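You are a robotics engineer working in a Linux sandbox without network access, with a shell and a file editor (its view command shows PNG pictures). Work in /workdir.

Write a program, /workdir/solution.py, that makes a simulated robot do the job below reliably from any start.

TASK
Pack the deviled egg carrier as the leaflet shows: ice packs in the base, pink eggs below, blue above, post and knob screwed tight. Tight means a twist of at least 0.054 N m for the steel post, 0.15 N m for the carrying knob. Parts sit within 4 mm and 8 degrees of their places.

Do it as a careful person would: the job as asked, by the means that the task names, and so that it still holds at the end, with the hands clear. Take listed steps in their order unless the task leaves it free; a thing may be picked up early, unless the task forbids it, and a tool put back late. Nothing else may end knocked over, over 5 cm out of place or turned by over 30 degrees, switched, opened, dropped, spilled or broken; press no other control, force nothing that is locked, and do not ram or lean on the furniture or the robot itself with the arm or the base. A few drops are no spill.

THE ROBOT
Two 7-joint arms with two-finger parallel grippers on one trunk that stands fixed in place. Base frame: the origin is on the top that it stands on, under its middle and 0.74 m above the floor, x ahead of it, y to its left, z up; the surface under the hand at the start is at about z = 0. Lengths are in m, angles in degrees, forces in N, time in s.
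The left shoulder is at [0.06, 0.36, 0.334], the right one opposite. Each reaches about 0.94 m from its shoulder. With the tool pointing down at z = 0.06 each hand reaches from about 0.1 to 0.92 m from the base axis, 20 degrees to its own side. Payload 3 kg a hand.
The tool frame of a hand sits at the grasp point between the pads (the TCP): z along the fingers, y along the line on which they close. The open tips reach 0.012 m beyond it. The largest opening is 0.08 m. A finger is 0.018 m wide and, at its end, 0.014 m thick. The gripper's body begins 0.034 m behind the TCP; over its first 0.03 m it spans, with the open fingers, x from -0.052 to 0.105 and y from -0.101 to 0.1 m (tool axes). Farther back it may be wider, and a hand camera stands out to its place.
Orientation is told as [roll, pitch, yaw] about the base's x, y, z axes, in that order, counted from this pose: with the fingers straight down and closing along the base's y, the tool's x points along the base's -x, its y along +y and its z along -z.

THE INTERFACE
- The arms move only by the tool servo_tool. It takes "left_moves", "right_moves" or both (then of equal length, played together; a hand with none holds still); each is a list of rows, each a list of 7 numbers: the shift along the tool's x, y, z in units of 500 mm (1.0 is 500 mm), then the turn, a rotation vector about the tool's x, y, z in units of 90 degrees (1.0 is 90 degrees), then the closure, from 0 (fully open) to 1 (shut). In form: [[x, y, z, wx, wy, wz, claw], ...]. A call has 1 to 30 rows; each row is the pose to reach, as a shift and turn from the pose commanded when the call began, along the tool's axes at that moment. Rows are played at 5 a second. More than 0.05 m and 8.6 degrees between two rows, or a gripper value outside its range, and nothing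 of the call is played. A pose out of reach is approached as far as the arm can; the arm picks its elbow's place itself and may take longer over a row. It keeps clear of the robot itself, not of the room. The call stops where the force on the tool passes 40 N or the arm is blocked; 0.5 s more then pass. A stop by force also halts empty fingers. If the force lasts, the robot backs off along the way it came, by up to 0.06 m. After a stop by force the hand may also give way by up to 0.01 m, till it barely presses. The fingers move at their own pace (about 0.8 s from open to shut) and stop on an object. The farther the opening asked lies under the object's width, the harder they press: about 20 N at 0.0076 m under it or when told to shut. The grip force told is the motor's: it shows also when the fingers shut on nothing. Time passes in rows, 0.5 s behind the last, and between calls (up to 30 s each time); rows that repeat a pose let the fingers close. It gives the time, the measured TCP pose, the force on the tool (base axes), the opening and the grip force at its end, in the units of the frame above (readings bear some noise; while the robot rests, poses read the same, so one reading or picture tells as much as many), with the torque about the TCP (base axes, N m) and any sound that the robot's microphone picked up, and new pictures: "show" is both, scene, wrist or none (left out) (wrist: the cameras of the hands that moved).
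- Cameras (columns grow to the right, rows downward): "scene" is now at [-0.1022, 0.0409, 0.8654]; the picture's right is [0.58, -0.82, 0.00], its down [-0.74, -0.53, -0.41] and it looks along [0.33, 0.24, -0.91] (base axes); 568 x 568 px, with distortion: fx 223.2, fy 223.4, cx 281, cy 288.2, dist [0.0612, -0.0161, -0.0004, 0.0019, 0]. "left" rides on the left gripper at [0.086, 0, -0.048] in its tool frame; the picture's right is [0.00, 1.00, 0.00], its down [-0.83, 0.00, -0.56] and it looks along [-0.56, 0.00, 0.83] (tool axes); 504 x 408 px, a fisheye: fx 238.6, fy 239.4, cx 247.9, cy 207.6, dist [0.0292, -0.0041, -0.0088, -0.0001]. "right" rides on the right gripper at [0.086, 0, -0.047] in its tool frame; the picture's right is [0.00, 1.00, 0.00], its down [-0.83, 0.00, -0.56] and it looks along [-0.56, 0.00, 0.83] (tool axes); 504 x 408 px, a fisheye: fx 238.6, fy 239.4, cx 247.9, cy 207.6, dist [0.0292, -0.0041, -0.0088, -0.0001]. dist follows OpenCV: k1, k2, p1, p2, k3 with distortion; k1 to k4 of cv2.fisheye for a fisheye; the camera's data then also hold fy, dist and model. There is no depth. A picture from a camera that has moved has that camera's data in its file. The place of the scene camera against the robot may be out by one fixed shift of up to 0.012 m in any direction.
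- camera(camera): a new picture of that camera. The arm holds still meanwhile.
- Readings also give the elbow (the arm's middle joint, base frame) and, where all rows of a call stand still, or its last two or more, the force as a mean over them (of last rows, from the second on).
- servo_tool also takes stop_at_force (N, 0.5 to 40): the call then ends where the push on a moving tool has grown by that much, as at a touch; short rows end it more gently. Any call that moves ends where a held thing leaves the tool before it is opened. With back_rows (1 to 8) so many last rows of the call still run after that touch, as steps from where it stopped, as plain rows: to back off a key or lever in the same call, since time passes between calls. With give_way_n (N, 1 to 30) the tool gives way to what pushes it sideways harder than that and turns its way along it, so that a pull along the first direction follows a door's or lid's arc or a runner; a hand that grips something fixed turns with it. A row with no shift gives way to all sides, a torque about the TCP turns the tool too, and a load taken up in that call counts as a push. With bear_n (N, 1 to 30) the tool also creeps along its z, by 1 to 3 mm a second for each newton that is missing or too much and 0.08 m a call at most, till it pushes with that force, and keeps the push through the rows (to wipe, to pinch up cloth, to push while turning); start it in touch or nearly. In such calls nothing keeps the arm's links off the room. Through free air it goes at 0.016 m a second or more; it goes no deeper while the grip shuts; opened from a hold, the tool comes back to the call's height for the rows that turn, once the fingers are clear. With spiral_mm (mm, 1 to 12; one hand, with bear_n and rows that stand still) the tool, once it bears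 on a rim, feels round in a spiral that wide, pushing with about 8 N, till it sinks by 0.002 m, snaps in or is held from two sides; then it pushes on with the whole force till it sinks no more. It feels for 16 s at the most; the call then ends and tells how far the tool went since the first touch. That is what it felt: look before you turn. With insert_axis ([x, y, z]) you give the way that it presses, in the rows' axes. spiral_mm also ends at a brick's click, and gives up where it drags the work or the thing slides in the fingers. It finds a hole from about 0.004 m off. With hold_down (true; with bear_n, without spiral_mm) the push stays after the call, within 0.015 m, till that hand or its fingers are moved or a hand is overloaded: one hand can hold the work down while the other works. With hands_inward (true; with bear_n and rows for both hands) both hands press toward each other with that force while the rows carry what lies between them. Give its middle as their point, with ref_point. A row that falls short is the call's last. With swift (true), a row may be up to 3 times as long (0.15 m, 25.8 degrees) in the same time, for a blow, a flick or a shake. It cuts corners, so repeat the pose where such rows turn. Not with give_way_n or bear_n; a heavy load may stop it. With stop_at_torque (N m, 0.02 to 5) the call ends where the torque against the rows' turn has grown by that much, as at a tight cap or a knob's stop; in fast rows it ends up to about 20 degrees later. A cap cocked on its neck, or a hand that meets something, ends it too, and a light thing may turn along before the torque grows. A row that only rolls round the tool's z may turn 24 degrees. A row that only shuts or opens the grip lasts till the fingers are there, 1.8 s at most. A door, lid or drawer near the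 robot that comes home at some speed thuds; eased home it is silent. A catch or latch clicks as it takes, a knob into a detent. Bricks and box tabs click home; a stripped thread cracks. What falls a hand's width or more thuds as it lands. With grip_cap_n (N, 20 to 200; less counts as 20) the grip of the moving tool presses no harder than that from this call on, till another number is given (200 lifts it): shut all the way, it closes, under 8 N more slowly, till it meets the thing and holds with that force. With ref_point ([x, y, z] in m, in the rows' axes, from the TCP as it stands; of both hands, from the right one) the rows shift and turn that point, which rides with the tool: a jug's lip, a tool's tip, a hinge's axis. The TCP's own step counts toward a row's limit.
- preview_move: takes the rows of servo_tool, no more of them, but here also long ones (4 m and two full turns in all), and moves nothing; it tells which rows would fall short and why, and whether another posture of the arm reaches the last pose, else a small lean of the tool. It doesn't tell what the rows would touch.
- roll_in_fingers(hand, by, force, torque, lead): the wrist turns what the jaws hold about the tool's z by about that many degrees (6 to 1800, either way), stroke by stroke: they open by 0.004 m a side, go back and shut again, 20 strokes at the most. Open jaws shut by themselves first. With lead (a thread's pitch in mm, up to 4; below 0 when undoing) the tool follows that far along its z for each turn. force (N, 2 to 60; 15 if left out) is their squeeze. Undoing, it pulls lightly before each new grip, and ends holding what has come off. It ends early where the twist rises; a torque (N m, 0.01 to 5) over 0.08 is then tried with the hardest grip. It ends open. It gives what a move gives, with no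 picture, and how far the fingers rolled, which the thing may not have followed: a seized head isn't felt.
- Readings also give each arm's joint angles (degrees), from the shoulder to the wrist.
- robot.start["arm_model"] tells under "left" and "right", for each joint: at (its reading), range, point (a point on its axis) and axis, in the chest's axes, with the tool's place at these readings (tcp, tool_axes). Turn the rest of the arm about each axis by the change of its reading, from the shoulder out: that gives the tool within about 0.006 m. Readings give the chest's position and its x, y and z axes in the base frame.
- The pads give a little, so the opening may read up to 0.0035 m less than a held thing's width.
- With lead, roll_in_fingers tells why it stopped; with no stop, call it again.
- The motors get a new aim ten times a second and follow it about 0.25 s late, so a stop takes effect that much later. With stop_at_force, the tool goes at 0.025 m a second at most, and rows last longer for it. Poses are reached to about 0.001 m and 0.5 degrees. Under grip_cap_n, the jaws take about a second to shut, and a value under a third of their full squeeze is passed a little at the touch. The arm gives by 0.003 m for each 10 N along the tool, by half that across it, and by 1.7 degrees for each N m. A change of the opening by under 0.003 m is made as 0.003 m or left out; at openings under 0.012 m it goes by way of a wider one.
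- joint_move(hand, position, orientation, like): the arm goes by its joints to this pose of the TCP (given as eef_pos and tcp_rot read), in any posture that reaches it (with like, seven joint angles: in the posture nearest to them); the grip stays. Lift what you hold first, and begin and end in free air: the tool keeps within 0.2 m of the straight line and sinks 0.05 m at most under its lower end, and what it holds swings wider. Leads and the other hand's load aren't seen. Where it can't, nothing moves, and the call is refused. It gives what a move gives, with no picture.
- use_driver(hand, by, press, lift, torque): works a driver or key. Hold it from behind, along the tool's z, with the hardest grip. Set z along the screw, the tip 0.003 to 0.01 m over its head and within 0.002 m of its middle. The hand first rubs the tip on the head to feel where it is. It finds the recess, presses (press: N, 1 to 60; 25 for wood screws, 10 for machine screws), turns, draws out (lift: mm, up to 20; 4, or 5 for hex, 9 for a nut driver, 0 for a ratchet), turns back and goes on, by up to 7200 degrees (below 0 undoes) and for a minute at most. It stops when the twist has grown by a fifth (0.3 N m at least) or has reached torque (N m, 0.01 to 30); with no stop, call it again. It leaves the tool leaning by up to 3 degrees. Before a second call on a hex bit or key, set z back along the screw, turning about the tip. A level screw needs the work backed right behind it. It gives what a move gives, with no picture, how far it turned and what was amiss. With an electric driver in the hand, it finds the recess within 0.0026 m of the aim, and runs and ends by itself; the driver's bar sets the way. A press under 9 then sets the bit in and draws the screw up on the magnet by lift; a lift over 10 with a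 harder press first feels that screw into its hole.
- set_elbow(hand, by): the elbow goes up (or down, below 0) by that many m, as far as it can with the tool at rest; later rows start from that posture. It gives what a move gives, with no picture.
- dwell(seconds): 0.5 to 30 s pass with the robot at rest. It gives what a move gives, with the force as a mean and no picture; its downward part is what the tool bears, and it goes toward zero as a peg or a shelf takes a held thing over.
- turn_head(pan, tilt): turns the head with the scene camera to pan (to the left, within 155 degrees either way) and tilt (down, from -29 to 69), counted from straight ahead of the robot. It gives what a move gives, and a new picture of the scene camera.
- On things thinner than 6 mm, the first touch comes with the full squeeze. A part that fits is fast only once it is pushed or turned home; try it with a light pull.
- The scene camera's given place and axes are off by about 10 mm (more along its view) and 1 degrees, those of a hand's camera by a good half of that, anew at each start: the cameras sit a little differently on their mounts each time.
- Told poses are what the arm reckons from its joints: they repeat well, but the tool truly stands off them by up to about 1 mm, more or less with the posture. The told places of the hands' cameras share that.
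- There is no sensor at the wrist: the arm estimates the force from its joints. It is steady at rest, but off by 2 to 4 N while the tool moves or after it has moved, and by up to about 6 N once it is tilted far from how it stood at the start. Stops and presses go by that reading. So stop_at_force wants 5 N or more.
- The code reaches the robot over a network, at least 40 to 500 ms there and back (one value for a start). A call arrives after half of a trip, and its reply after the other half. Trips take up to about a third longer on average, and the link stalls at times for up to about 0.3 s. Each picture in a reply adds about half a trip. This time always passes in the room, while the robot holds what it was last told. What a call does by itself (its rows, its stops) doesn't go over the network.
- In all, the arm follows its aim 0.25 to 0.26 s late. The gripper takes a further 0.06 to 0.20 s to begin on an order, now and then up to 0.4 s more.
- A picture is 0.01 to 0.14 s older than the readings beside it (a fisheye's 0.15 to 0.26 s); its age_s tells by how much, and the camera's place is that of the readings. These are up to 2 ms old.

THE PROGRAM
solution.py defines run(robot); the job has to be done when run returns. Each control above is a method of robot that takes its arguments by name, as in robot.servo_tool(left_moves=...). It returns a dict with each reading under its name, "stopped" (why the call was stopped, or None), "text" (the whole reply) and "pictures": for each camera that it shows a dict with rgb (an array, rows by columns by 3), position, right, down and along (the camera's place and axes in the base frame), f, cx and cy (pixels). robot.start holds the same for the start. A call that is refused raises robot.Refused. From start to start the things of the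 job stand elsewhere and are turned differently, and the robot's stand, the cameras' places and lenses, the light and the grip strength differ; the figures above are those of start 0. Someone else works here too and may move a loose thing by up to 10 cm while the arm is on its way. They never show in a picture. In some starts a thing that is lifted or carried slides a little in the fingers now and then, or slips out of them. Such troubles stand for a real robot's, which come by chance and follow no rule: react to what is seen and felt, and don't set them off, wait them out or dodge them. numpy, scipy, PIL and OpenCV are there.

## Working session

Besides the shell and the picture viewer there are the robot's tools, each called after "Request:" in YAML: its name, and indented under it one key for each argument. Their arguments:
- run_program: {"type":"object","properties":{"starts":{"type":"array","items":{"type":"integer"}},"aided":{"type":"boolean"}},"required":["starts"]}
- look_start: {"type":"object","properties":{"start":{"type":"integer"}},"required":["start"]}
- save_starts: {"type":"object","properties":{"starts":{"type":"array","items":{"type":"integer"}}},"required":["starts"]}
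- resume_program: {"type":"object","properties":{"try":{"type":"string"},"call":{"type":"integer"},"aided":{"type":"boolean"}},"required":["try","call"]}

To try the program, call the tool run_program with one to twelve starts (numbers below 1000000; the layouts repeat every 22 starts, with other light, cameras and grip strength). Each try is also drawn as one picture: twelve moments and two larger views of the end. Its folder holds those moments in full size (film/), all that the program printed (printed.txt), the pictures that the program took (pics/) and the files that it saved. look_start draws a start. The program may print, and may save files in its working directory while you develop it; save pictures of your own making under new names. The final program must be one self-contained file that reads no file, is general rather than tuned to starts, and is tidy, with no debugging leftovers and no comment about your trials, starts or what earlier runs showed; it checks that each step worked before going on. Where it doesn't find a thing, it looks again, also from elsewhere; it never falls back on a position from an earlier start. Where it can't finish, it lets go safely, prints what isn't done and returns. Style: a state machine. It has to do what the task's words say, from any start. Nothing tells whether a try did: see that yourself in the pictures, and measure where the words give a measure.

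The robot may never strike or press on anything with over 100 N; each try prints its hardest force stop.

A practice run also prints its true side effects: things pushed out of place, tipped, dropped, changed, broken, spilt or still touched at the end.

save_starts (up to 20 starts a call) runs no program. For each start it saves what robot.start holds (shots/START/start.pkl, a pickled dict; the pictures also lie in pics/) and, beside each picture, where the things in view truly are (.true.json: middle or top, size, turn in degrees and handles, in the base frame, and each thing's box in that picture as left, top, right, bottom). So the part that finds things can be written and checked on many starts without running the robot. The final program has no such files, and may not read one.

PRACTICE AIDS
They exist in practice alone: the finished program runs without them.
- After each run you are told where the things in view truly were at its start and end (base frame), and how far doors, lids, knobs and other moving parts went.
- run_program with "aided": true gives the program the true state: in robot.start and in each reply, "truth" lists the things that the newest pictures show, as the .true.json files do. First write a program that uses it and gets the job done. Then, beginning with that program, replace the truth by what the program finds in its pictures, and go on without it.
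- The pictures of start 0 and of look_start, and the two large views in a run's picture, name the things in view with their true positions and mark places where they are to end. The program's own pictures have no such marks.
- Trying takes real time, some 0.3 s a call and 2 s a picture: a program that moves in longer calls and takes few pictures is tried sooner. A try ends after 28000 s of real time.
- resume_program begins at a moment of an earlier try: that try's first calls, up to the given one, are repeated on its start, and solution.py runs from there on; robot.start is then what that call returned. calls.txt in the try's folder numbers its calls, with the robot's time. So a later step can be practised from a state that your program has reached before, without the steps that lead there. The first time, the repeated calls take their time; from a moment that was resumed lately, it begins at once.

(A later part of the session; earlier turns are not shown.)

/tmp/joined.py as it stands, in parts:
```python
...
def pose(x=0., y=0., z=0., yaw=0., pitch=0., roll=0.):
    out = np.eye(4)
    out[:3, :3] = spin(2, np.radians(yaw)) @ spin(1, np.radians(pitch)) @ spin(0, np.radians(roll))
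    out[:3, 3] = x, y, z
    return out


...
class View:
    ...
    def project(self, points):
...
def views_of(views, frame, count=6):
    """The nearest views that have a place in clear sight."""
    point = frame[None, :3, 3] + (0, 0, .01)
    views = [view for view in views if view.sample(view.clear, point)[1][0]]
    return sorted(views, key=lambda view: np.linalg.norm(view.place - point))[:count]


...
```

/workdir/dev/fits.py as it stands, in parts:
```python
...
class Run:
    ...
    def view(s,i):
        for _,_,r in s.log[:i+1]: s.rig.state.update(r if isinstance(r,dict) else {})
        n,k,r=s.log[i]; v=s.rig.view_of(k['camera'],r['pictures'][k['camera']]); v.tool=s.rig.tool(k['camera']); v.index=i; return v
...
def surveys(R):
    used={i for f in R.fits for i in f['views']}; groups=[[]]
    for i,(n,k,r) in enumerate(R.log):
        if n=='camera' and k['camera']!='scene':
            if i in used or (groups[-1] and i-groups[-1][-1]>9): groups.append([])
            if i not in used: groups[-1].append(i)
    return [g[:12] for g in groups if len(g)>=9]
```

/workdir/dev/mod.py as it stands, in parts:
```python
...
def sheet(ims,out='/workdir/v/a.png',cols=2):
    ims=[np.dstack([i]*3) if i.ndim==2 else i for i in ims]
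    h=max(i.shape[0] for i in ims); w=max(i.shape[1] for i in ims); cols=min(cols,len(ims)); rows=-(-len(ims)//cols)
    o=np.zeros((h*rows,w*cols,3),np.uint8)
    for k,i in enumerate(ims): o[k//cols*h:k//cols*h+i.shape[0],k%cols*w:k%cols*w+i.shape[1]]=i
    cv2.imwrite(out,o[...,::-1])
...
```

Request:
run_program:
  starts: [0,1,4,6,9,10,15,16]
  aided: true

```text
start 0: the program ran to its end; ended at 249 s after 145 calls; force stops 0; side effects: none; picture: runs/054_start0/film.png
truly, at the start (base frame, m): carrier base middle [0.301, 0.43, 0.017], turned -89.0 degrees; ice pack middle [0.414, 0.416, 0.01], turned -83.0 degrees; ice pack middle [0.47, 0.419, 0.01], turned -90.0 degrees; egg tray middle [0.183, 0.202, 0.021], turned -4.0 degrees; pink deviled egg middle [0.382, 0.609, 0.026], turned 149.0 degrees; pink deviled egg middle [0.311, 0.766, 0.016], turned -42.0 degrees; pink deviled egg middle [0.298, 0.646, 0.026], turned 96.0 degrees; egg tray middle [0.424, 0.264, 0.021], turned -88.0 degrees; blue deviled egg middle [0.27, 0.562, 0.026], turned 85.0 degrees; blue deviled egg middle [0.144, 0.465, 0.016], turned -64.0 degrees; blue deviled egg middle [0.168, 0.662, 0.016], turned -176.0 degrees; blue deviled egg middle [0.42, 0.535, 0.016], turned 173.0 degrees; clear cover middle [0.545, 0.069, 0.054], turned 107.0 degrees; steel post middle [0.238, 0.073, 0.066], turned -78.0 degrees; carrying knob middle [0.389, 0.041, 0.017], turned 161.0 degrees; blue dye cup middle [0.472, -0.143, 0.038], turned -90.0 degrees
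truly, at the end (base frame, m): carrier base middle [0.301, 0.43, 0.017], turned -89.0 degrees; ice pack middle [0.422, 0.417, 0.01], turned -83.0 degrees; ice pack middle [0.387, 0.406, 0.015], turned -81.0 degrees; egg tray middle [0.183, 0.202, 0.021], turned -4.0 degrees; pink deviled egg middle [0.076, 0.568, 0.016], turned 59.0 degrees; pink deviled egg middle [0.382, 0.609, 0.026], turned 149.0 degrees; pink deviled egg middle [0.311, 0.766, 0.016], turned -42.0 degrees; pink deviled egg middle [0.346, 0.444, 0.019], turned -91.0 degrees; egg tray middle [0.424, 0.264, 0.021], turned -88.0 degrees; blue deviled egg middle [0.304, 0.459, 0.021], turned -81.0 degrees; blue deviled egg middle [0.144, 0.465, 0.016], turned -64.0 degrees; blue deviled egg middle [0.168, 0.662, 0.016], turned -176.0 degrees; blue deviled egg middle [0.42, 0.535, 0.016], turned 173.0 degrees; clear cover middle [0.545, 0.069, 0.054], turned 107.0 degrees; steel post middle [0.322, 0.287, 0.006], turned 3.0 degrees; carrying knob middle [0.399, 0.058, 0.017], turned 167.0 degrees
  110 s  trouble DROP knob z0.110 [0.399 0.058 0.017] tilt 0
  125 s  trouble DROP post z0.166 [0.322 0.287 0.006] tilt 90
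  144 s  trouble DROP pink egg z0.108 [0.346 0.444 0.019] tilt 141
  159 s  trouble DROP blue egg z0.109 [0.304 0.459 0.021] tilt 146
  176 s  trouble DROP ice pack z0.090 [0.387 0.406 0.015] tilt 90
calls 146 real 362 cpu 25 MB 248

start 1: the program ran to its end; ended at 244 s after 158 calls; force stops 0; side effects: none; picture: runs/054_start1/film.png
truly, at the start (base frame, m): carrier base middle [0.226, 0.15, 0.017], turned -86.0 degrees; ice pack middle [0.349, 0.133, 0.01], turned -97.0 degrees; ice pack middle [0.428, 0.093, 0.01], turned -92.0 degrees; egg tray middle [0.221, -0.045, 0.021], turned -103.0 degrees; pink deviled egg middle [0.077, 0.196, 0.016], turned 150.0 degrees; pink deviled egg middle [0.269, 0.293, 0.026], turned -99.0 degrees; pink deviled egg middle [0.25, 0.38, 0.026], turned 112.0 degrees; pink deviled egg middle [0.519, 0.423, 0.016], turned 124.0 degrees; egg tray middle [0.393, -0.068, 0.021], turned -91.0 degrees; blue deviled egg middle [0.25, 0.463, 0.016], turned 44.0 degrees; blue deviled egg middle [0.19, 0.296, 0.026], turned -111.0 degrees; blue deviled egg middle [0.342, 0.382, 0.026], turned 75.0 degrees; blue deviled egg middle [0.375, 0.293, 0.026], turned 161.0 degrees; clear cover middle [0.485, -0.242, 0.054], turned -94.0 degrees; steel post middle [0.209, -0.282, 0.066], turned -86.0 degrees; carrying knob middle [0.146, -0.173, 0.017], turned -141.0 degrees
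truly, at the end (base frame, m): carrier base middle [0.227, 0.15, 0.017], turned -86.0 degrees; ice pack middle [0.258, 0.149, 0.022], turned -92.0 degrees; ice pack middle [0.338, 0.133, 0.01], turned -88.0 degrees; egg tray middle [0.22, -0.044, 0.021], turned -102.0 degrees; pink deviled egg middle [0.077, 0.196, 0.016], turned 150.0 degrees; pink deviled egg middle [0.269, 0.293, 0.026], turned -99.0 degrees; pink deviled egg middle [0.279, 0.357, 0.026], turned 114.0 degrees; pink deviled egg middle [0.519, 0.423, 0.016], turned 124.0 degrees; egg tray middle [0.393, -0.068, 0.021], turned -91.0 degrees; blue deviled egg middle [0.25, 0.463, 0.016], turned 44.0 degrees; blue deviled egg middle [0.19, 0.296, 0.026], turned -111.0 degrees; blue deviled egg middle [0.342, 0.382, 0.026], turned 75.0 degrees; blue deviled egg middle [0.331, 0.236, 0.016], turned 172.0 degrees; clear cover middle [0.485, -0.242, 0.054], turned -94.0 degrees; steel post middle [0.253, -0.076, 0.016], turned -158.0 degrees; carrying knob middle [0.31, -0.022, 0.017], turned -143.0 degrees
  103 s  trouble DROP knob z0.102 [ 0.31  -0.022  0.017] tilt 180
  121 s  trouble DROP post z0.183 [ 0.253 -0.076  0.016] tilt 90
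  139 s  trouble DROP pink egg z0.091 [0.279 0.357 0.026] tilt 0
  155 s  trouble DROP blue egg z0.180 [0.331 0.236 0.016] tilt 0
  166 s  trouble DROP ice pack z0.090 [0.258 0.149 0.022] tilt 180
  178 s  trouble DROP ice pack z0.080 [0.338 0.133 0.01 ] tilt 0
calls 159 real 356 cpu 22 MB 244

start 4: the program ran to its end; ended at 277 s after 162 calls; force stops 0; side effects: none; picture: runs/054_start4/film.png
truly, at the start (base frame, m): carrier base middle [0.299, 0.429, 0.017], turned -89.0 degrees; ice pack middle [0.416, 0.439, 0.01], turned -94.0 degrees; ice pack middle [0.485, 0.416, 0.01], turned -93.0 degrees; egg tray middle [0.28, 0.229, 0.021], turned -84.0 degrees; pink deviled egg middle [0.158, 0.643, 0.019], turned -118.0 degrees; pink deviled egg middle [0.082, 0.666, 0.016], turned 28.0 degrees; pink deviled egg middle [0.339, 0.574, 0.026], turned -88.0 degrees; pink deviled egg middle [0.376, 0.782, 0.016], turned -124.0 degrees; egg tray middle [0.435, 0.265, 0.021], turned -90.0 degrees; blue deviled egg middle [0.176, 0.549, 0.026], turned -33.0 degrees; blue deviled egg middle [0.265, 0.781, 0.016], turned 58.0 degrees; blue deviled egg middle [0.39, 0.663, 0.026], turned -40.0 degrees; blue deviled egg middle [0.405, 0.572, 0.026], turned -95.0 degrees; clear cover middle [0.514, 0.027, 0.054], turned -159.0 degrees; steel post middle [0.177, 0.043, 0.066], turned -119.0 degrees; carrying knob middle [0.167, 0.208, 0.017], turned -66.0 degrees
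truly, at the end (base frame, m): carrier base middle [0.299, 0.429, 0.017], turned -89.0 degrees; ice pack middle [0.347, 0.436, 0.035], turned -71.0 degrees; ice pack middle [0.436, 0.353, 0.016], turned 18.0 degrees; egg tray middle [0.28, 0.229, 0.021], turned -84.0 degrees; pink deviled egg middle [0.158, 0.643, 0.019], turned -118.0 degrees; pink deviled egg middle [0.082, 0.666, 0.016], turned 28.0 degrees; pink deviled egg middle [0.331, 0.406, 0.022], turned -59.0 degrees; pink deviled egg middle [0.376, 0.782, 0.016], turned -124.0 degrees; egg tray middle [0.435, 0.265, 0.021], turned -90.0 degrees; blue deviled egg middle [0.268, 0.463, 0.024], turned -81.0 degrees; blue deviled egg middle [0.265, 0.781, 0.016], turned 58.0 degrees; blue deviled egg middle [0.39, 0.663, 0.026], turned -40.0 degrees; blue deviled egg middle [0.405, 0.572, 0.026], turned -95.0 degrees; clear cover middle [0.514, 0.027, 0.054], turned -159.0 degrees; steel post middle [0.29, 0.157, 0.013], turned -65.0 degrees; carrying knob middle [0.311, 0.231, 0.022], turned -94.0 degrees
  117 s  trouble DROP knob z0.099 [0.311 0.231 0.023] tilt 57
  138 s  trouble DROP post z0.159 [0.29  0.157 0.013] tilt 83
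  159 s  trouble DROP pink egg z0.112 [0.332 0.407 0.022] tilt 0
  177 s  trouble DROP blue egg z0.127 [0.268 0.463 0.024] tilt 22
  198 s  trouble DROP ice pack z0.099 [0.436 0.353 0.016] tilt 7
  212 s  trouble DROP ice pack z0.098 [0.347 0.436 0.035] tilt 144
calls 163 real 390 cpu 25 MB 249

start 6: the program ran to its end; ended at 237 s after 146 calls; force stops 1, the hardest at 40 N; side effects: none; picture: runs/054_start6/film.png
truly, at the start (base frame, m): carrier base middle [0.307, 0.55, 0.017], turned -90.0 degrees; ice pack middle [0.418, 0.572, 0.01], turned -82.0 degrees; ice pack middle [0.489, 0.556, 0.01], turned -85.0 degrees; egg tray middle [0.234, 0.347, 0.021], turned -94.0 degrees; pink deviled egg middle [0.454, 0.9, 0.016], turned 151.0 degrees; pink deviled egg middle [0.124, 0.523, 0.016], turned -177.0 degrees; pink deviled egg middle [0.323, 0.78, 0.026], turned 135.0 degrees; pink deviled egg middle [0.294, 0.895, 0.016], turned -172.0 degrees; egg tray middle [0.41, 0.344, 0.021], turned -76.0 degrees; blue deviled egg middle [0.338, 0.675, 0.026], turned -66.0 degrees; blue deviled egg middle [0.116, 0.661, 0.016], turned -8.0 degrees; blue deviled egg middle [0.535, 0.806, 0.016], turned -121.0 degrees; blue deviled egg middle [0.413, 0.777, 0.026], turned -142.0 degrees; clear cover middle [0.509, 0.131, 0.054], turned 82.0 degrees; steel post middle [0.244, 0.151, 0.066], turned -94.0 degrees; carrying knob middle [0.35, 0.178, 0.017], turned 150.0 degrees
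truly, at the end (base frame, m): carrier base middle [0.307, 0.55, 0.017], turned -90.0 degrees; ice pack middle [0.418, 0.572, 0.01], turned -82.0 degrees; ice pack middle [0.361, 0.556, 0.048], turned -156.0 degrees; egg tray middle [0.232, 0.348, 0.021], turned -94.0 degrees; pink deviled egg middle [0.454, 0.9, 0.016], turned 151.0 degrees; pink deviled egg middle [0.124, 0.523, 0.016], turned -177.0 degrees; pink deviled egg middle [0.353, 0.712, 0.026], turned 142.0 degrees; pink deviled egg middle [0.294, 0.895, 0.016], turned -172.0 degrees; egg tray middle [0.416, 0.348, 0.021], turned -73.0 degrees; blue deviled egg middle [0.338, 0.671, 0.026], turned -62.0 degrees; blue deviled egg middle [0.208, 0.633, 0.016], turned -41.0 degrees; blue deviled egg middle [0.535, 0.806, 0.016], turned -121.0 degrees; blue deviled egg middle [0.413, 0.777, 0.026], turned -142.0 degrees; clear cover middle [0.509, 0.131, 0.054], turned 82.0 degrees; steel post middle [0.328, 0.3, 0.006], turned 164.0 degrees; carrying knob middle [0.311, 0.225, 0.017], turned -151.0 degrees
  103 s  trouble DROP knob z0.119 [0.338 0.276 0.019] tilt 90
  118 s  trouble DROP post z0.159 [0.328 0.3   0.006] tilt 90
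  137 s  trouble DROP pink egg z0.093 [0.353 0.712 0.026] tilt 0
  156 s  trouble DROP blue egg z0.088 [0.208 0.633 0.016] tilt 0
  172 s  trouble DROP ice pack z0.094 [0.418 0.572 0.01 ] tilt 0
  176 s  trouble the left arm was stopped on its way: stopped (left hand): the force on the tool passed its li
calls 147 real 355 cpu 23 MB 241

start 9: the program ran to its end; ended at 259 s after 146 calls; force stops 0; side effects: none; picture: runs/054_start9/film.png
truly, at the start (base frame, m): carrier base middle [0.304, 0.137, 0.017], turned -89.0 degrees; ice pack middle [0.41, 0.137, 0.01], turned -94.0 degrees; ice pack middle [0.479, 0.139, 0.01], turned 80.0 degrees; egg tray middle [0.202, -0.037, 0.021], turned -89.0 degrees; pink deviled egg middle [0.139, 0.188, 0.016], turned 159.0 degrees; pink deviled egg middle [0.223, 0.388, 0.026], turned 167.0 degrees; pink deviled egg middle [0.477, 0.37, 0.026], turned 22.0 degrees; pink deviled egg middle [0.443, 0.476, 0.016], turned -89.0 degrees; egg tray middle [0.388, -0.063, 0.021], turned -101.0 degrees; blue deviled egg middle [0.288, 0.284, 0.026], turned -152.0 degrees; blue deviled egg middle [0.32, 0.499, 0.016], turned 22.0 degrees; blue deviled egg middle [0.385, 0.367, 0.026], turned -87.0 degrees; blue deviled egg middle [0.416, 0.241, 0.02], turned -74.0 degrees; clear cover middle [0.555, -0.29, 0.054], turned -5.0 degrees; steel post middle [0.274, -0.296, 0.066], turned -59.0 degrees; carrying knob middle [0.32, -0.206, 0.017], turned 81.0 degrees
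truly, at the end (base frame, m): carrier base middle [0.304, 0.137, 0.017], turned -89.0 degrees; ice pack middle [0.41, 0.137, 0.01], turned -94.0 degrees; ice pack middle [0.416, 0.142, 0.03], turned 85.0 degrees; egg tray middle [0.202, -0.037, 0.021], turned -89.0 degrees; pink deviled egg middle [0.139, 0.188, 0.016], turned 159.0 degrees; pink deviled egg middle [0.223, 0.388, 0.026], turned 167.0 degrees; pink deviled egg middle [0.449, 0.29, 0.026], turned -8.0 degrees; pink deviled egg middle [0.443, 0.476, 0.016], turned -89.0 degrees; egg tray middle [0.387, -0.062, 0.021], turned -102.0 degrees; blue deviled egg middle [0.286, 0.286, 0.026], turned -147.0 degrees; blue deviled egg middle [0.32, 0.265, 0.023], turned 76.0 degrees; blue deviled egg middle [0.416, 0.241, 0.02], turned -74.0 degrees; clear cover middle [0.555, -0.29, 0.054], turned -5.0 degrees; steel post middle [0.336, -0.138, 0.008], turned 132.0 degrees; carrying knob middle [0.468, -0.201, 0.017], turned -68.0 degrees; wooden block middle [0.274, -0.296, 0.017], turned -59.0 degrees
  112 s  trouble DROP knob z0.093 [ 0.388 -0.189  0.017] tilt 180
  126 s  trouble DROP post z0.169 [ 0.336 -0.138  0.008] tilt 88
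  147 s  trouble DROP pink egg z0.086 [0.449 0.29  0.026] tilt 0
  174 s  trouble DROP blue egg z0.134 [0.32  0.265 0.023] tilt 141
  187 s  trouble DROP ice pack z0.083 [0.416 0.142 0.03 ] tilt 0
calls 147 real 356 cpu 20 MB 256

start 10: the program ran to its end; ended at 243 s after 117 calls; force stops 0; side effects: none; picture: runs/054_start10/film.png
truly, at the start (base frame, m): carrier base middle [0.3, 0.445, 0.017], turned -92.0 degrees; ice pack middle [0.423, 0.454, 0.01], turned -90.0 degrees; ice pack middle [0.474, 0.445, 0.01], turned -88.0 degrees; egg tray middle [0.259, 0.274, 0.021], turned -94.0 degrees; pink deviled egg middle [0.155, 0.454, 0.016], turned -3.0 degrees; pink deviled egg middle [0.23, 0.703, 0.026], turned 155.0 degrees; pink deviled egg middle [0.415, 0.588, 0.026], turned 17.0 degrees; pink deviled egg middle [0.451, 0.667, 0.026], turned -94.0 degrees; egg tray middle [0.427, 0.269, 0.021], turned -83.0 degrees; blue deviled egg middle [0.406, 0.786, 0.016], turned -41.0 degrees; blue deviled egg middle [0.18, 0.606, 0.016], turned 6.0 degrees; blue deviled egg middle [0.324, 0.66, 0.026], turned 144.0 degrees; blue deviled egg middle [0.607, 0.708, 0.016], turned -160.0 degrees; clear cover middle [0.443, 0.037, 0.054], turned -22.0 degrees; steel post middle [0.297, 0.041, 0.066], turned -85.0 degrees; carrying knob middle [0.046, 0.203, 0.017], turned 115.0 degrees
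truly, at the end (base frame, m): carrier base middle [0.3, 0.445, 0.017], turned -92.0 degrees; ice pack middle [0.43, 0.446, 0.01], turned -97.0 degrees; ice pack middle [0.474, 0.445, 0.01], turned -88.0 degrees; egg tray middle [0.258, 0.274, 0.021], turned -94.0 degrees; pink deviled egg middle [0.155, 0.454, 0.016], turned -3.0 degrees; pink deviled egg middle [0.23, 0.703, 0.026], turned 155.0 degrees; pink deviled egg middle [0.39, 0.536, 0.018], turned 55.0 degrees; pink deviled egg middle [0.451, 0.667, 0.026], turned -94.0 degrees; egg tray middle [0.427, 0.269, 0.021], turned -83.0 degrees; blue deviled egg middle [0.406, 0.786, 0.016], turned -41.0 degrees; blue deviled egg middle [0.234, 0.65, 0.023], turned -64.0 degrees; blue deviled egg middle [0.324, 0.66, 0.026], turned 144.0 degrees; blue deviled egg middle [0.607, 0.708, 0.016], turned -160.0 degrees; clear cover middle [0.443, 0.037, 0.054], turned -22.0 degrees; steel post middle [0.288, 0.185, 0.008], turned 60.0 degrees; carrying knob middle [0.046, 0.203, 0.017], turned 115.0 degrees
  132 s  trouble DROP post z0.171 [0.288 0.185 0.008] tilt 88
  153 s  trouble DROP pink egg z0.095 [0.39  0.536 0.018] tilt 26
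  172 s  trouble DROP blue egg z0.100 [0.155 0.454 0.016] tilt 0
calls 118 real 342 cpu 29 MB 249

start 15: the program ran to its end; ended at 257 s after 155 calls; force stops 0; side effects: none; picture: runs/054_start15/film.png
truly, at the start (base frame, m): carrier base middle [0.286, 0.542, 0.017], turned -92.0 degrees; ice pack middle [0.413, 0.533, 0.01], turned -102.0 degrees; ice pack middle [0.478, 0.564, 0.01], turned -90.0 degrees; egg tray middle [0.256, 0.36, 0.021], turned -78.0 degrees; pink deviled egg middle [0.125, 0.537, 0.016], turned 5.0 degrees; pink deviled egg middle [0.172, 0.776, 0.016], turned -28.0 degrees; pink deviled egg middle [0.38, 0.745, 0.026], turned -145.0 degrees; pink deviled egg middle [0.455, 0.885, 0.016], turned -144.0 degrees; egg tray middle [0.441, 0.358, 0.021], turned -88.0 degrees; blue deviled egg middle [0.169, 0.621, 0.016], turned 88.0 degrees; blue deviled egg middle [0.304, 0.899, 0.016], turned 89.0 degrees; blue deviled egg middle [0.238, 0.666, 0.026], turned 3.0 degrees; blue deviled egg middle [0.455, 0.682, 0.026], turned -93.0 degrees; clear cover middle [0.426, 0.159, 0.054], turned 1.0 degrees; steel post middle [0.286, 0.127, 0.066], turned -58.0 degrees; carrying knob middle [0.205, 0.189, 0.017], turned -160.0 degrees
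truly, at the end (base frame, m): carrier base middle [0.286, 0.542, 0.017], turned -92.0 degrees; ice pack middle [0.336, 0.532, 0.027], turned -95.0 degrees; ice pack middle [0.412, 0.593, 0.01], turned 178.0 degrees; egg tray middle [0.255, 0.361, 0.021], turned -77.0 degrees; pink deviled egg middle [0.125, 0.537, 0.016], turned 5.0 degrees; pink deviled egg middle [0.204, 0.702, 0.018], turned -89.0 degrees; pink deviled egg middle [0.38, 0.745, 0.026], turned -145.0 degrees; pink deviled egg middle [0.455, 0.885, 0.016], turned -144.0 degrees; egg tray middle [0.441, 0.358, 0.021], turned -88.0 degrees; blue deviled egg middle [0.311, 0.573, 0.027], turned 139.0 degrees; blue deviled egg middle [0.304, 0.899, 0.016], turned 89.0 degrees; blue deviled egg middle [0.239, 0.663, 0.026], turned 7.0 degrees; clear cover middle [0.426, 0.159, 0.054], turned 1.0 degrees; steel post middle [0.356, 0.34, 0.006], turned 160.0 degrees; carrying knob middle [0.127, 0.087, 0.019], turned -134.0 degrees; wooden block middle [0.286, 0.127, 0.017], turned -58.0 degrees
  113 s  trouble DROP knob z0.139 [0.289 0.254 0.017] tilt 67
  129 s  trouble DROP post z0.199 [0.356 0.34  0.006] tilt 90
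  148 s  trouble DROP pink egg z0.081 [0.204 0.702 0.018] tilt 28
  162 s  trouble DROP blue egg z0.118 [0.316 0.57  0.024] tilt 19
  175 s  trouble DROP ice pack z0.090 [0.336 0.532 0.027] tilt 90
  190 s  trouble DROP ice pack z0.079 [0.412 0.593 0.01 ] tilt 0
calls 156 real 369 cpu 24 MB 249

start 16: the program ran to its end; ended at 255 s after 158 calls; force stops 0; side effects: none; picture: runs/054_start16/film.png
truly, at the start (base frame, m): carrier base middle [0.283, 0.443, 0.017], turned -89.0 degrees; ice pack middle [0.421, 0.399, 0.01], turned -93.0 degrees; ice pack middle [0.48, 0.463, 0.01], turned -89.0 degrees; egg tray middle [0.224, 0.257, 0.021], turned -52.0 degrees; pink deviled egg middle [0.474, 0.759, 0.016], turned 107.0 degrees; pink deviled egg middle [0.208, 0.779, 0.016], turned -135.0 degrees; pink deviled egg middle [0.451, 0.667, 0.026], turned -94.0 degrees; egg tray middle [0.428, 0.241, 0.021], turned -84.0 degrees; blue deviled egg middle [0.244, 0.569, 0.026], turned -53.0 degrees; blue deviled egg middle [0.477, 0.588, 0.026], turned 40.0 degrees; blue deviled egg middle [0.376, 0.569, 0.026], turned -72.0 degrees; clear cover middle [0.547, 0.046, 0.054], turned -109.0 degrees; steel post middle [0.273, 0.117, 0.066], turned -80.0 degrees; carrying knob middle [0.138, 0.049, 0.017], turned -123.0 degrees; leaflet middle [0.621, 0.445, 0.133], turned -90.0 degrees; serving board middle [0.352, 0.63, 0.005], turned -90.0 degrees
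truly, at the end (base frame, m): carrier base middle [0.283, 0.444, 0.017], turned -89.0 degrees; ice pack middle [0.386, 0.405, 0.01], turned -90.0 degrees; ice pack middle [0.421, 0.494, 0.015], turned -27.0 degrees; egg tray middle [0.224, 0.257, 0.021], turned -52.0 degrees; pink deviled egg middle [0.474, 0.759, 0.016], turned 107.0 degrees; pink deviled egg middle [0.206, 0.541, 0.016], turned 9.0 degrees; pink deviled egg middle [0.208, 0.779, 0.016], turned -135.0 degrees; pink deviled egg middle [0.451, 0.667, 0.026], turned -94.0 degrees; egg tray middle [0.428, 0.241, 0.021], turned -84.0 degrees; blue deviled egg middle [0.313, 0.468, 0.024], turned 42.0 degrees; blue deviled egg middle [0.477, 0.588, 0.026], turned 40.0 degrees; blue deviled egg middle [0.376, 0.569, 0.026], turned -72.0 degrees; blue deviled egg middle [0.134, 0.638, 0.016], turned -96.0 degrees; clear cover middle [0.547, 0.046, 0.054], turned -109.0 degrees; steel post middle [0.32, 0.212, 0.062], turned -58.0 degrees; carrying knob middle [0.175, 0.118, 0.017], turned -109.0 degrees
  102 s  trouble DROP knob z0.166 [0.175 0.118 0.017] tilt 0
  116 s  trouble DROP post z0.166 [0.32  0.212 0.062] tilt 0
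  134 s  trouble DROP pink egg z0.080 [0.206 0.541 0.016] tilt 0
  151 s  trouble DROP blue egg z0.130 [0.313 0.468 0.024] tilt 15
  167 s  trouble DROP ice pack z0.073 [0.436 0.451 0.03 ] tilt 0
  189 s  trouble DROP ice pack z0.081 [0.386 0.405 0.01 ] tilt 0
calls 159 real 369 cpu 26 MB 244
```

```bash
cd /workdir; ls runs | tail -8; cat > dev/t_look.py <<'E'
import sys; sys.path.insert(0,'/workdir/dev')
from fits import *
def crop(v,c,half=.075,size=250):
    uv=v.project(np.array(c)[None])[0]; r=half*v.focal[0]/np.linalg.norm(v.place-c); s=size/2/r
    im=cv2.warpAffine(v.rgb,np.array([[s,0,size/2-uv[0]*s],[0,s,size/2-uv[1]*s]]),(size,size),flags=cv2.INTER_CUBIC)
    return np.uint8(255*(im/max(np.percentile(im,99),1)).clip(0,1)**.85)
def final(R):
    g=surveys(R)[-1]; T={}
    for i in range(g[0],len(R.log)):
        for t in (R.log[i][2].get('truth') or []) if isinstance(R.log[i][2],dict) else []: T[t['name'],tuple(np.round(t['centre'],2))]=t
    return g,list(T.values()),[i for i in range(g[-1]+1,len(R.log)) if R.log[i][0]=='camera']
if __name__=='__main__':
    ims=[]
    for d in sorted(glob.glob('/workdir/runs/054*')):
        R=Run(os.path.basename(d)); g,T,close=final(R); V=[R.view(i) for i in g+close]
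        for t in T:
            if sys.argv[1] in t['name'] and (t['tilt']>45 or 'post' in t['name']):
                print(d[-7:],t)
                for v in views_of(V,pose(*t['centre']),int(sys.argv[3])): ims.append(crop(v,t['centre'],float(sys.argv[2])))
    sheet(ims,cols=6)
E
python3 dev/t_look.py post .08 3 | cut -c1-420
```

```text
054_start0
054_start1
054_start10
054_start15
054_start16
054_start4
054_start6
054_start9
_start0 {'name': 'steel post', 'centre': [0.322, 0.287, 0.006], 'size': [0.012, 0.012, 0.123], 'yaw': 3.0, 'tilt': 90, 'foot_top_z': [-0.002, 0.014]}
_start1 {'name': 'steel post', 'centre': [0.253, -0.076, 0.016], 'size': [0.012, 0.012, 0.123], 'yaw': -158.0, 'tilt': 90, 'foot_top_z': [0.007, 0.024]}
start10 {'name': 'steel post', 'centre': [0.288, 0.185, 0.008], 'size': [0.012, 0.012, 0.123], 'yaw': 60.0, 'tilt': 88, 'foot_top_z': [-0.001, 0.017]}
start15 {'name': 'steel post', 'centre': [0.356, 0.34, 0.006], 'size': [0.012, 0.012, 0.123], 'yaw': 160.0, 'tilt': 90, 'foot_top_z': [-0.001, 0.014]}
start16 {'name': 'steel post', 'centre': [0.32, 0.212, 0.062], 'size': [0.012, 0.012, 0.123], 'yaw': -58.0, 'tilt': 0, 'foot_top_z': [0.0, 0.123]}
_start4 {'name': 'steel post', 'centre': [0.29, 0.157, 0.013], 'size': [0.012, 0.012, 0.123], 'yaw': -65.0, 'tilt': 83, 'foot_top_z': [-0.002, 0.027]}
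_start6 {'name': 'steel post', 'centre': [0.328, 0.3, 0.006], 'size': [0.012, 0.012, 0.123], 'yaw': 164.0, 'tilt': 90, 'foot_top_z': [-0.002, 0.014]}
_start9 {'name': 'steel post', 'centre': [0.336, -0.138, 0.008], 'size': [0.012, 0.012, 0.123], 'yaw': 132.0, 'tilt': 88, 'foot_top_z': [0.0, 0.017]}
```

View /workdir/v/a.png

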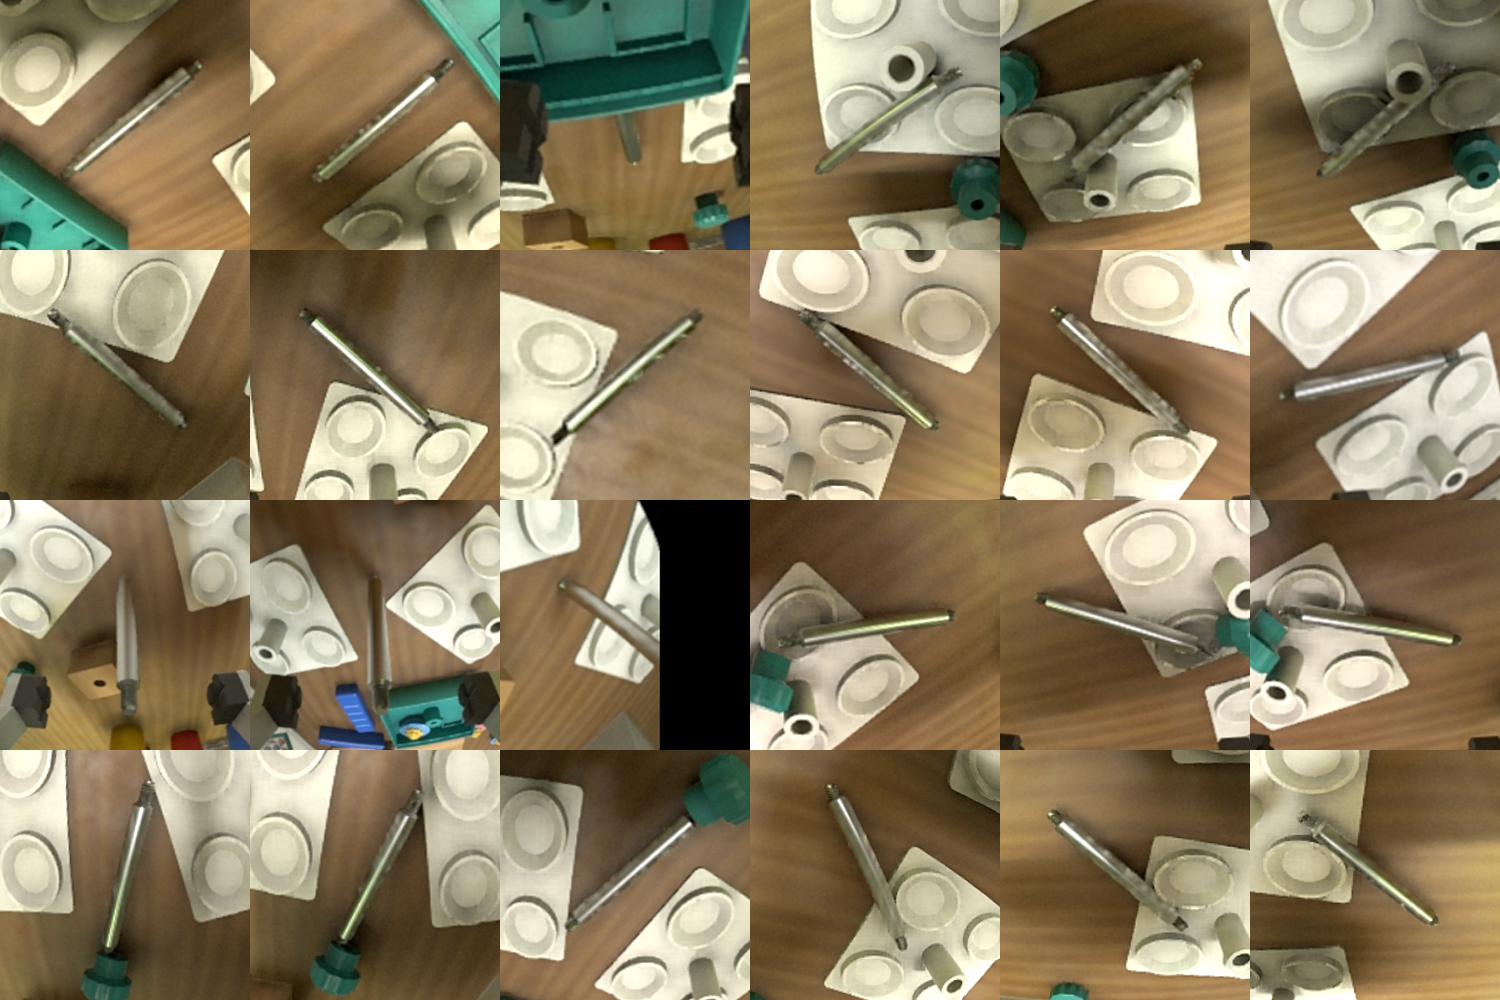

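```bash
cd /workdir; python3 dev/t_look.py knob .035 3 | cut -c1-220; cp v/a.png v/b.png; python3 dev/t_look.py deviled .04 4 | cut -c1-220;  cp v/a.png v/c.png; python3 dev/t_look.py ice .075 3 | cut -c1-220; python3 -c "
import cv2,numpy as np
cv2.imwrite('v/b.png',np.vstack([cv2.imread('v/b.png'),cv2.imread('v/c.png')]))"
```

```text
_start1 {'name': 'carrying knob', 'centre': [0.31, -0.022, 0.017], 'size': [0.038, 0.038, 0.033], 'yaw': -143.0, 'tilt': 180, 'foot_top_z': [0.0, 0.033]}
start15 {'name': 'carrying knob', 'centre': [0.127, 0.087, 0.019], 'size': [0.038, 0.038, 0.033], 'yaw': -134.0, 'tilt': 90, 'foot_top_z': [-0.008, 0.046]}
_start4 {'name': 'carrying knob', 'centre': [0.311, 0.231, 0.022], 'size': [0.038, 0.038, 0.033], 'yaw': -94.0, 'tilt': 50, 'foot_top_z': [-0.007, 0.051]}
_start6 {'name': 'carrying knob', 'centre': [0.311, 0.225, 0.017], 'size': [0.038, 0.038, 0.033], 'yaw': -151.0, 'tilt': 65, 'foot_top_z': [-0.012, 0.047]}
_start9 {'name': 'carrying knob', 'centre': [0.468, -0.201, 0.017], 'size': [0.038, 0.038, 0.033], 'yaw': -68.0, 'tilt': 180, 'foot_top_z': [0.0, 0.033]}
_start0 {'name': 'pink deviled egg', 'centre': [0.346, 0.444, 0.019], 'size': [0.054, 0.041, 0.031], 'yaw': -91.0, 'tilt': 141, 'foot_top_z': [-0.008, 0.047]}
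_start0 {'name': 'blue deviled egg', 'centre': [0.304, 0.459, 0.021], 'size': [0.054, 0.041, 0.031], 'yaw': -81.0, 'tilt': 146, 'foot_top_z': [-0.009, 0.051]}
start10 {'name': 'blue deviled egg', 'centre': [0.234, 0.65, 0.023], 'size': [0.054, 0.041, 0.031], 'yaw': -64.0, 'tilt': 141, 'foot_top_z': [-0.004, 0.051]}
_start9 {'name': 'blue deviled egg', 'centre': [0.32, 0.265, 0.023], 'size': [0.054, 0.041, 0.031], 'yaw': 76.0, 'tilt': 141, 'foot_top_z': [-0.004, 0.051]}
_start0 {'name': 'ice pack', 'centre': [0.387, 0.406, 0.015], 'size': [0.114, 0.03, 0.02], 'yaw': -81.0, 'tilt': 90, 'foot_top_z': [0.0, 0.03]}
_start1 {'name': 'ice pack', 'centre': [0.258, 0.149, 0.022], 'size': [0.114, 0.03, 0.02], 'yaw': -92.0, 'tilt': 180, 'foot_top_z': [0.012, 0.032]}
start15 {'name': 'ice pack', 'centre': [0.336, 0.532, 0.027], 'size': [0.114, 0.03, 0.02], 'yaw': -95.0, 'tilt': 90, 'foot_top_z': [0.012, 0.042]}
start16 {'name': 'ice pack', 'centre': [0.421, 0.494, 0.015], 'size': [0.114, 0.03, 0.02], 'yaw': -27.0, 'tilt': 90, 'foot_top_z': [0.0, 0.03]}
_start4 {'name': 'ice pack', 'centre': [0.347, 0.436, 0.035], 'size': [0.114, 0.03, 0.02], 'yaw': -71.0, 'tilt': 144, 'foot_top_z': [0.006, 0.064]}
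_start6 {'name': 'ice pack', 'centre': [0.361, 0.556, 0.048], 'size': [0.114, 0.03, 0.02], 'yaw': -156.0, 'tilt': 88, 'foot_top_z': [0.028, 0.068]}
```

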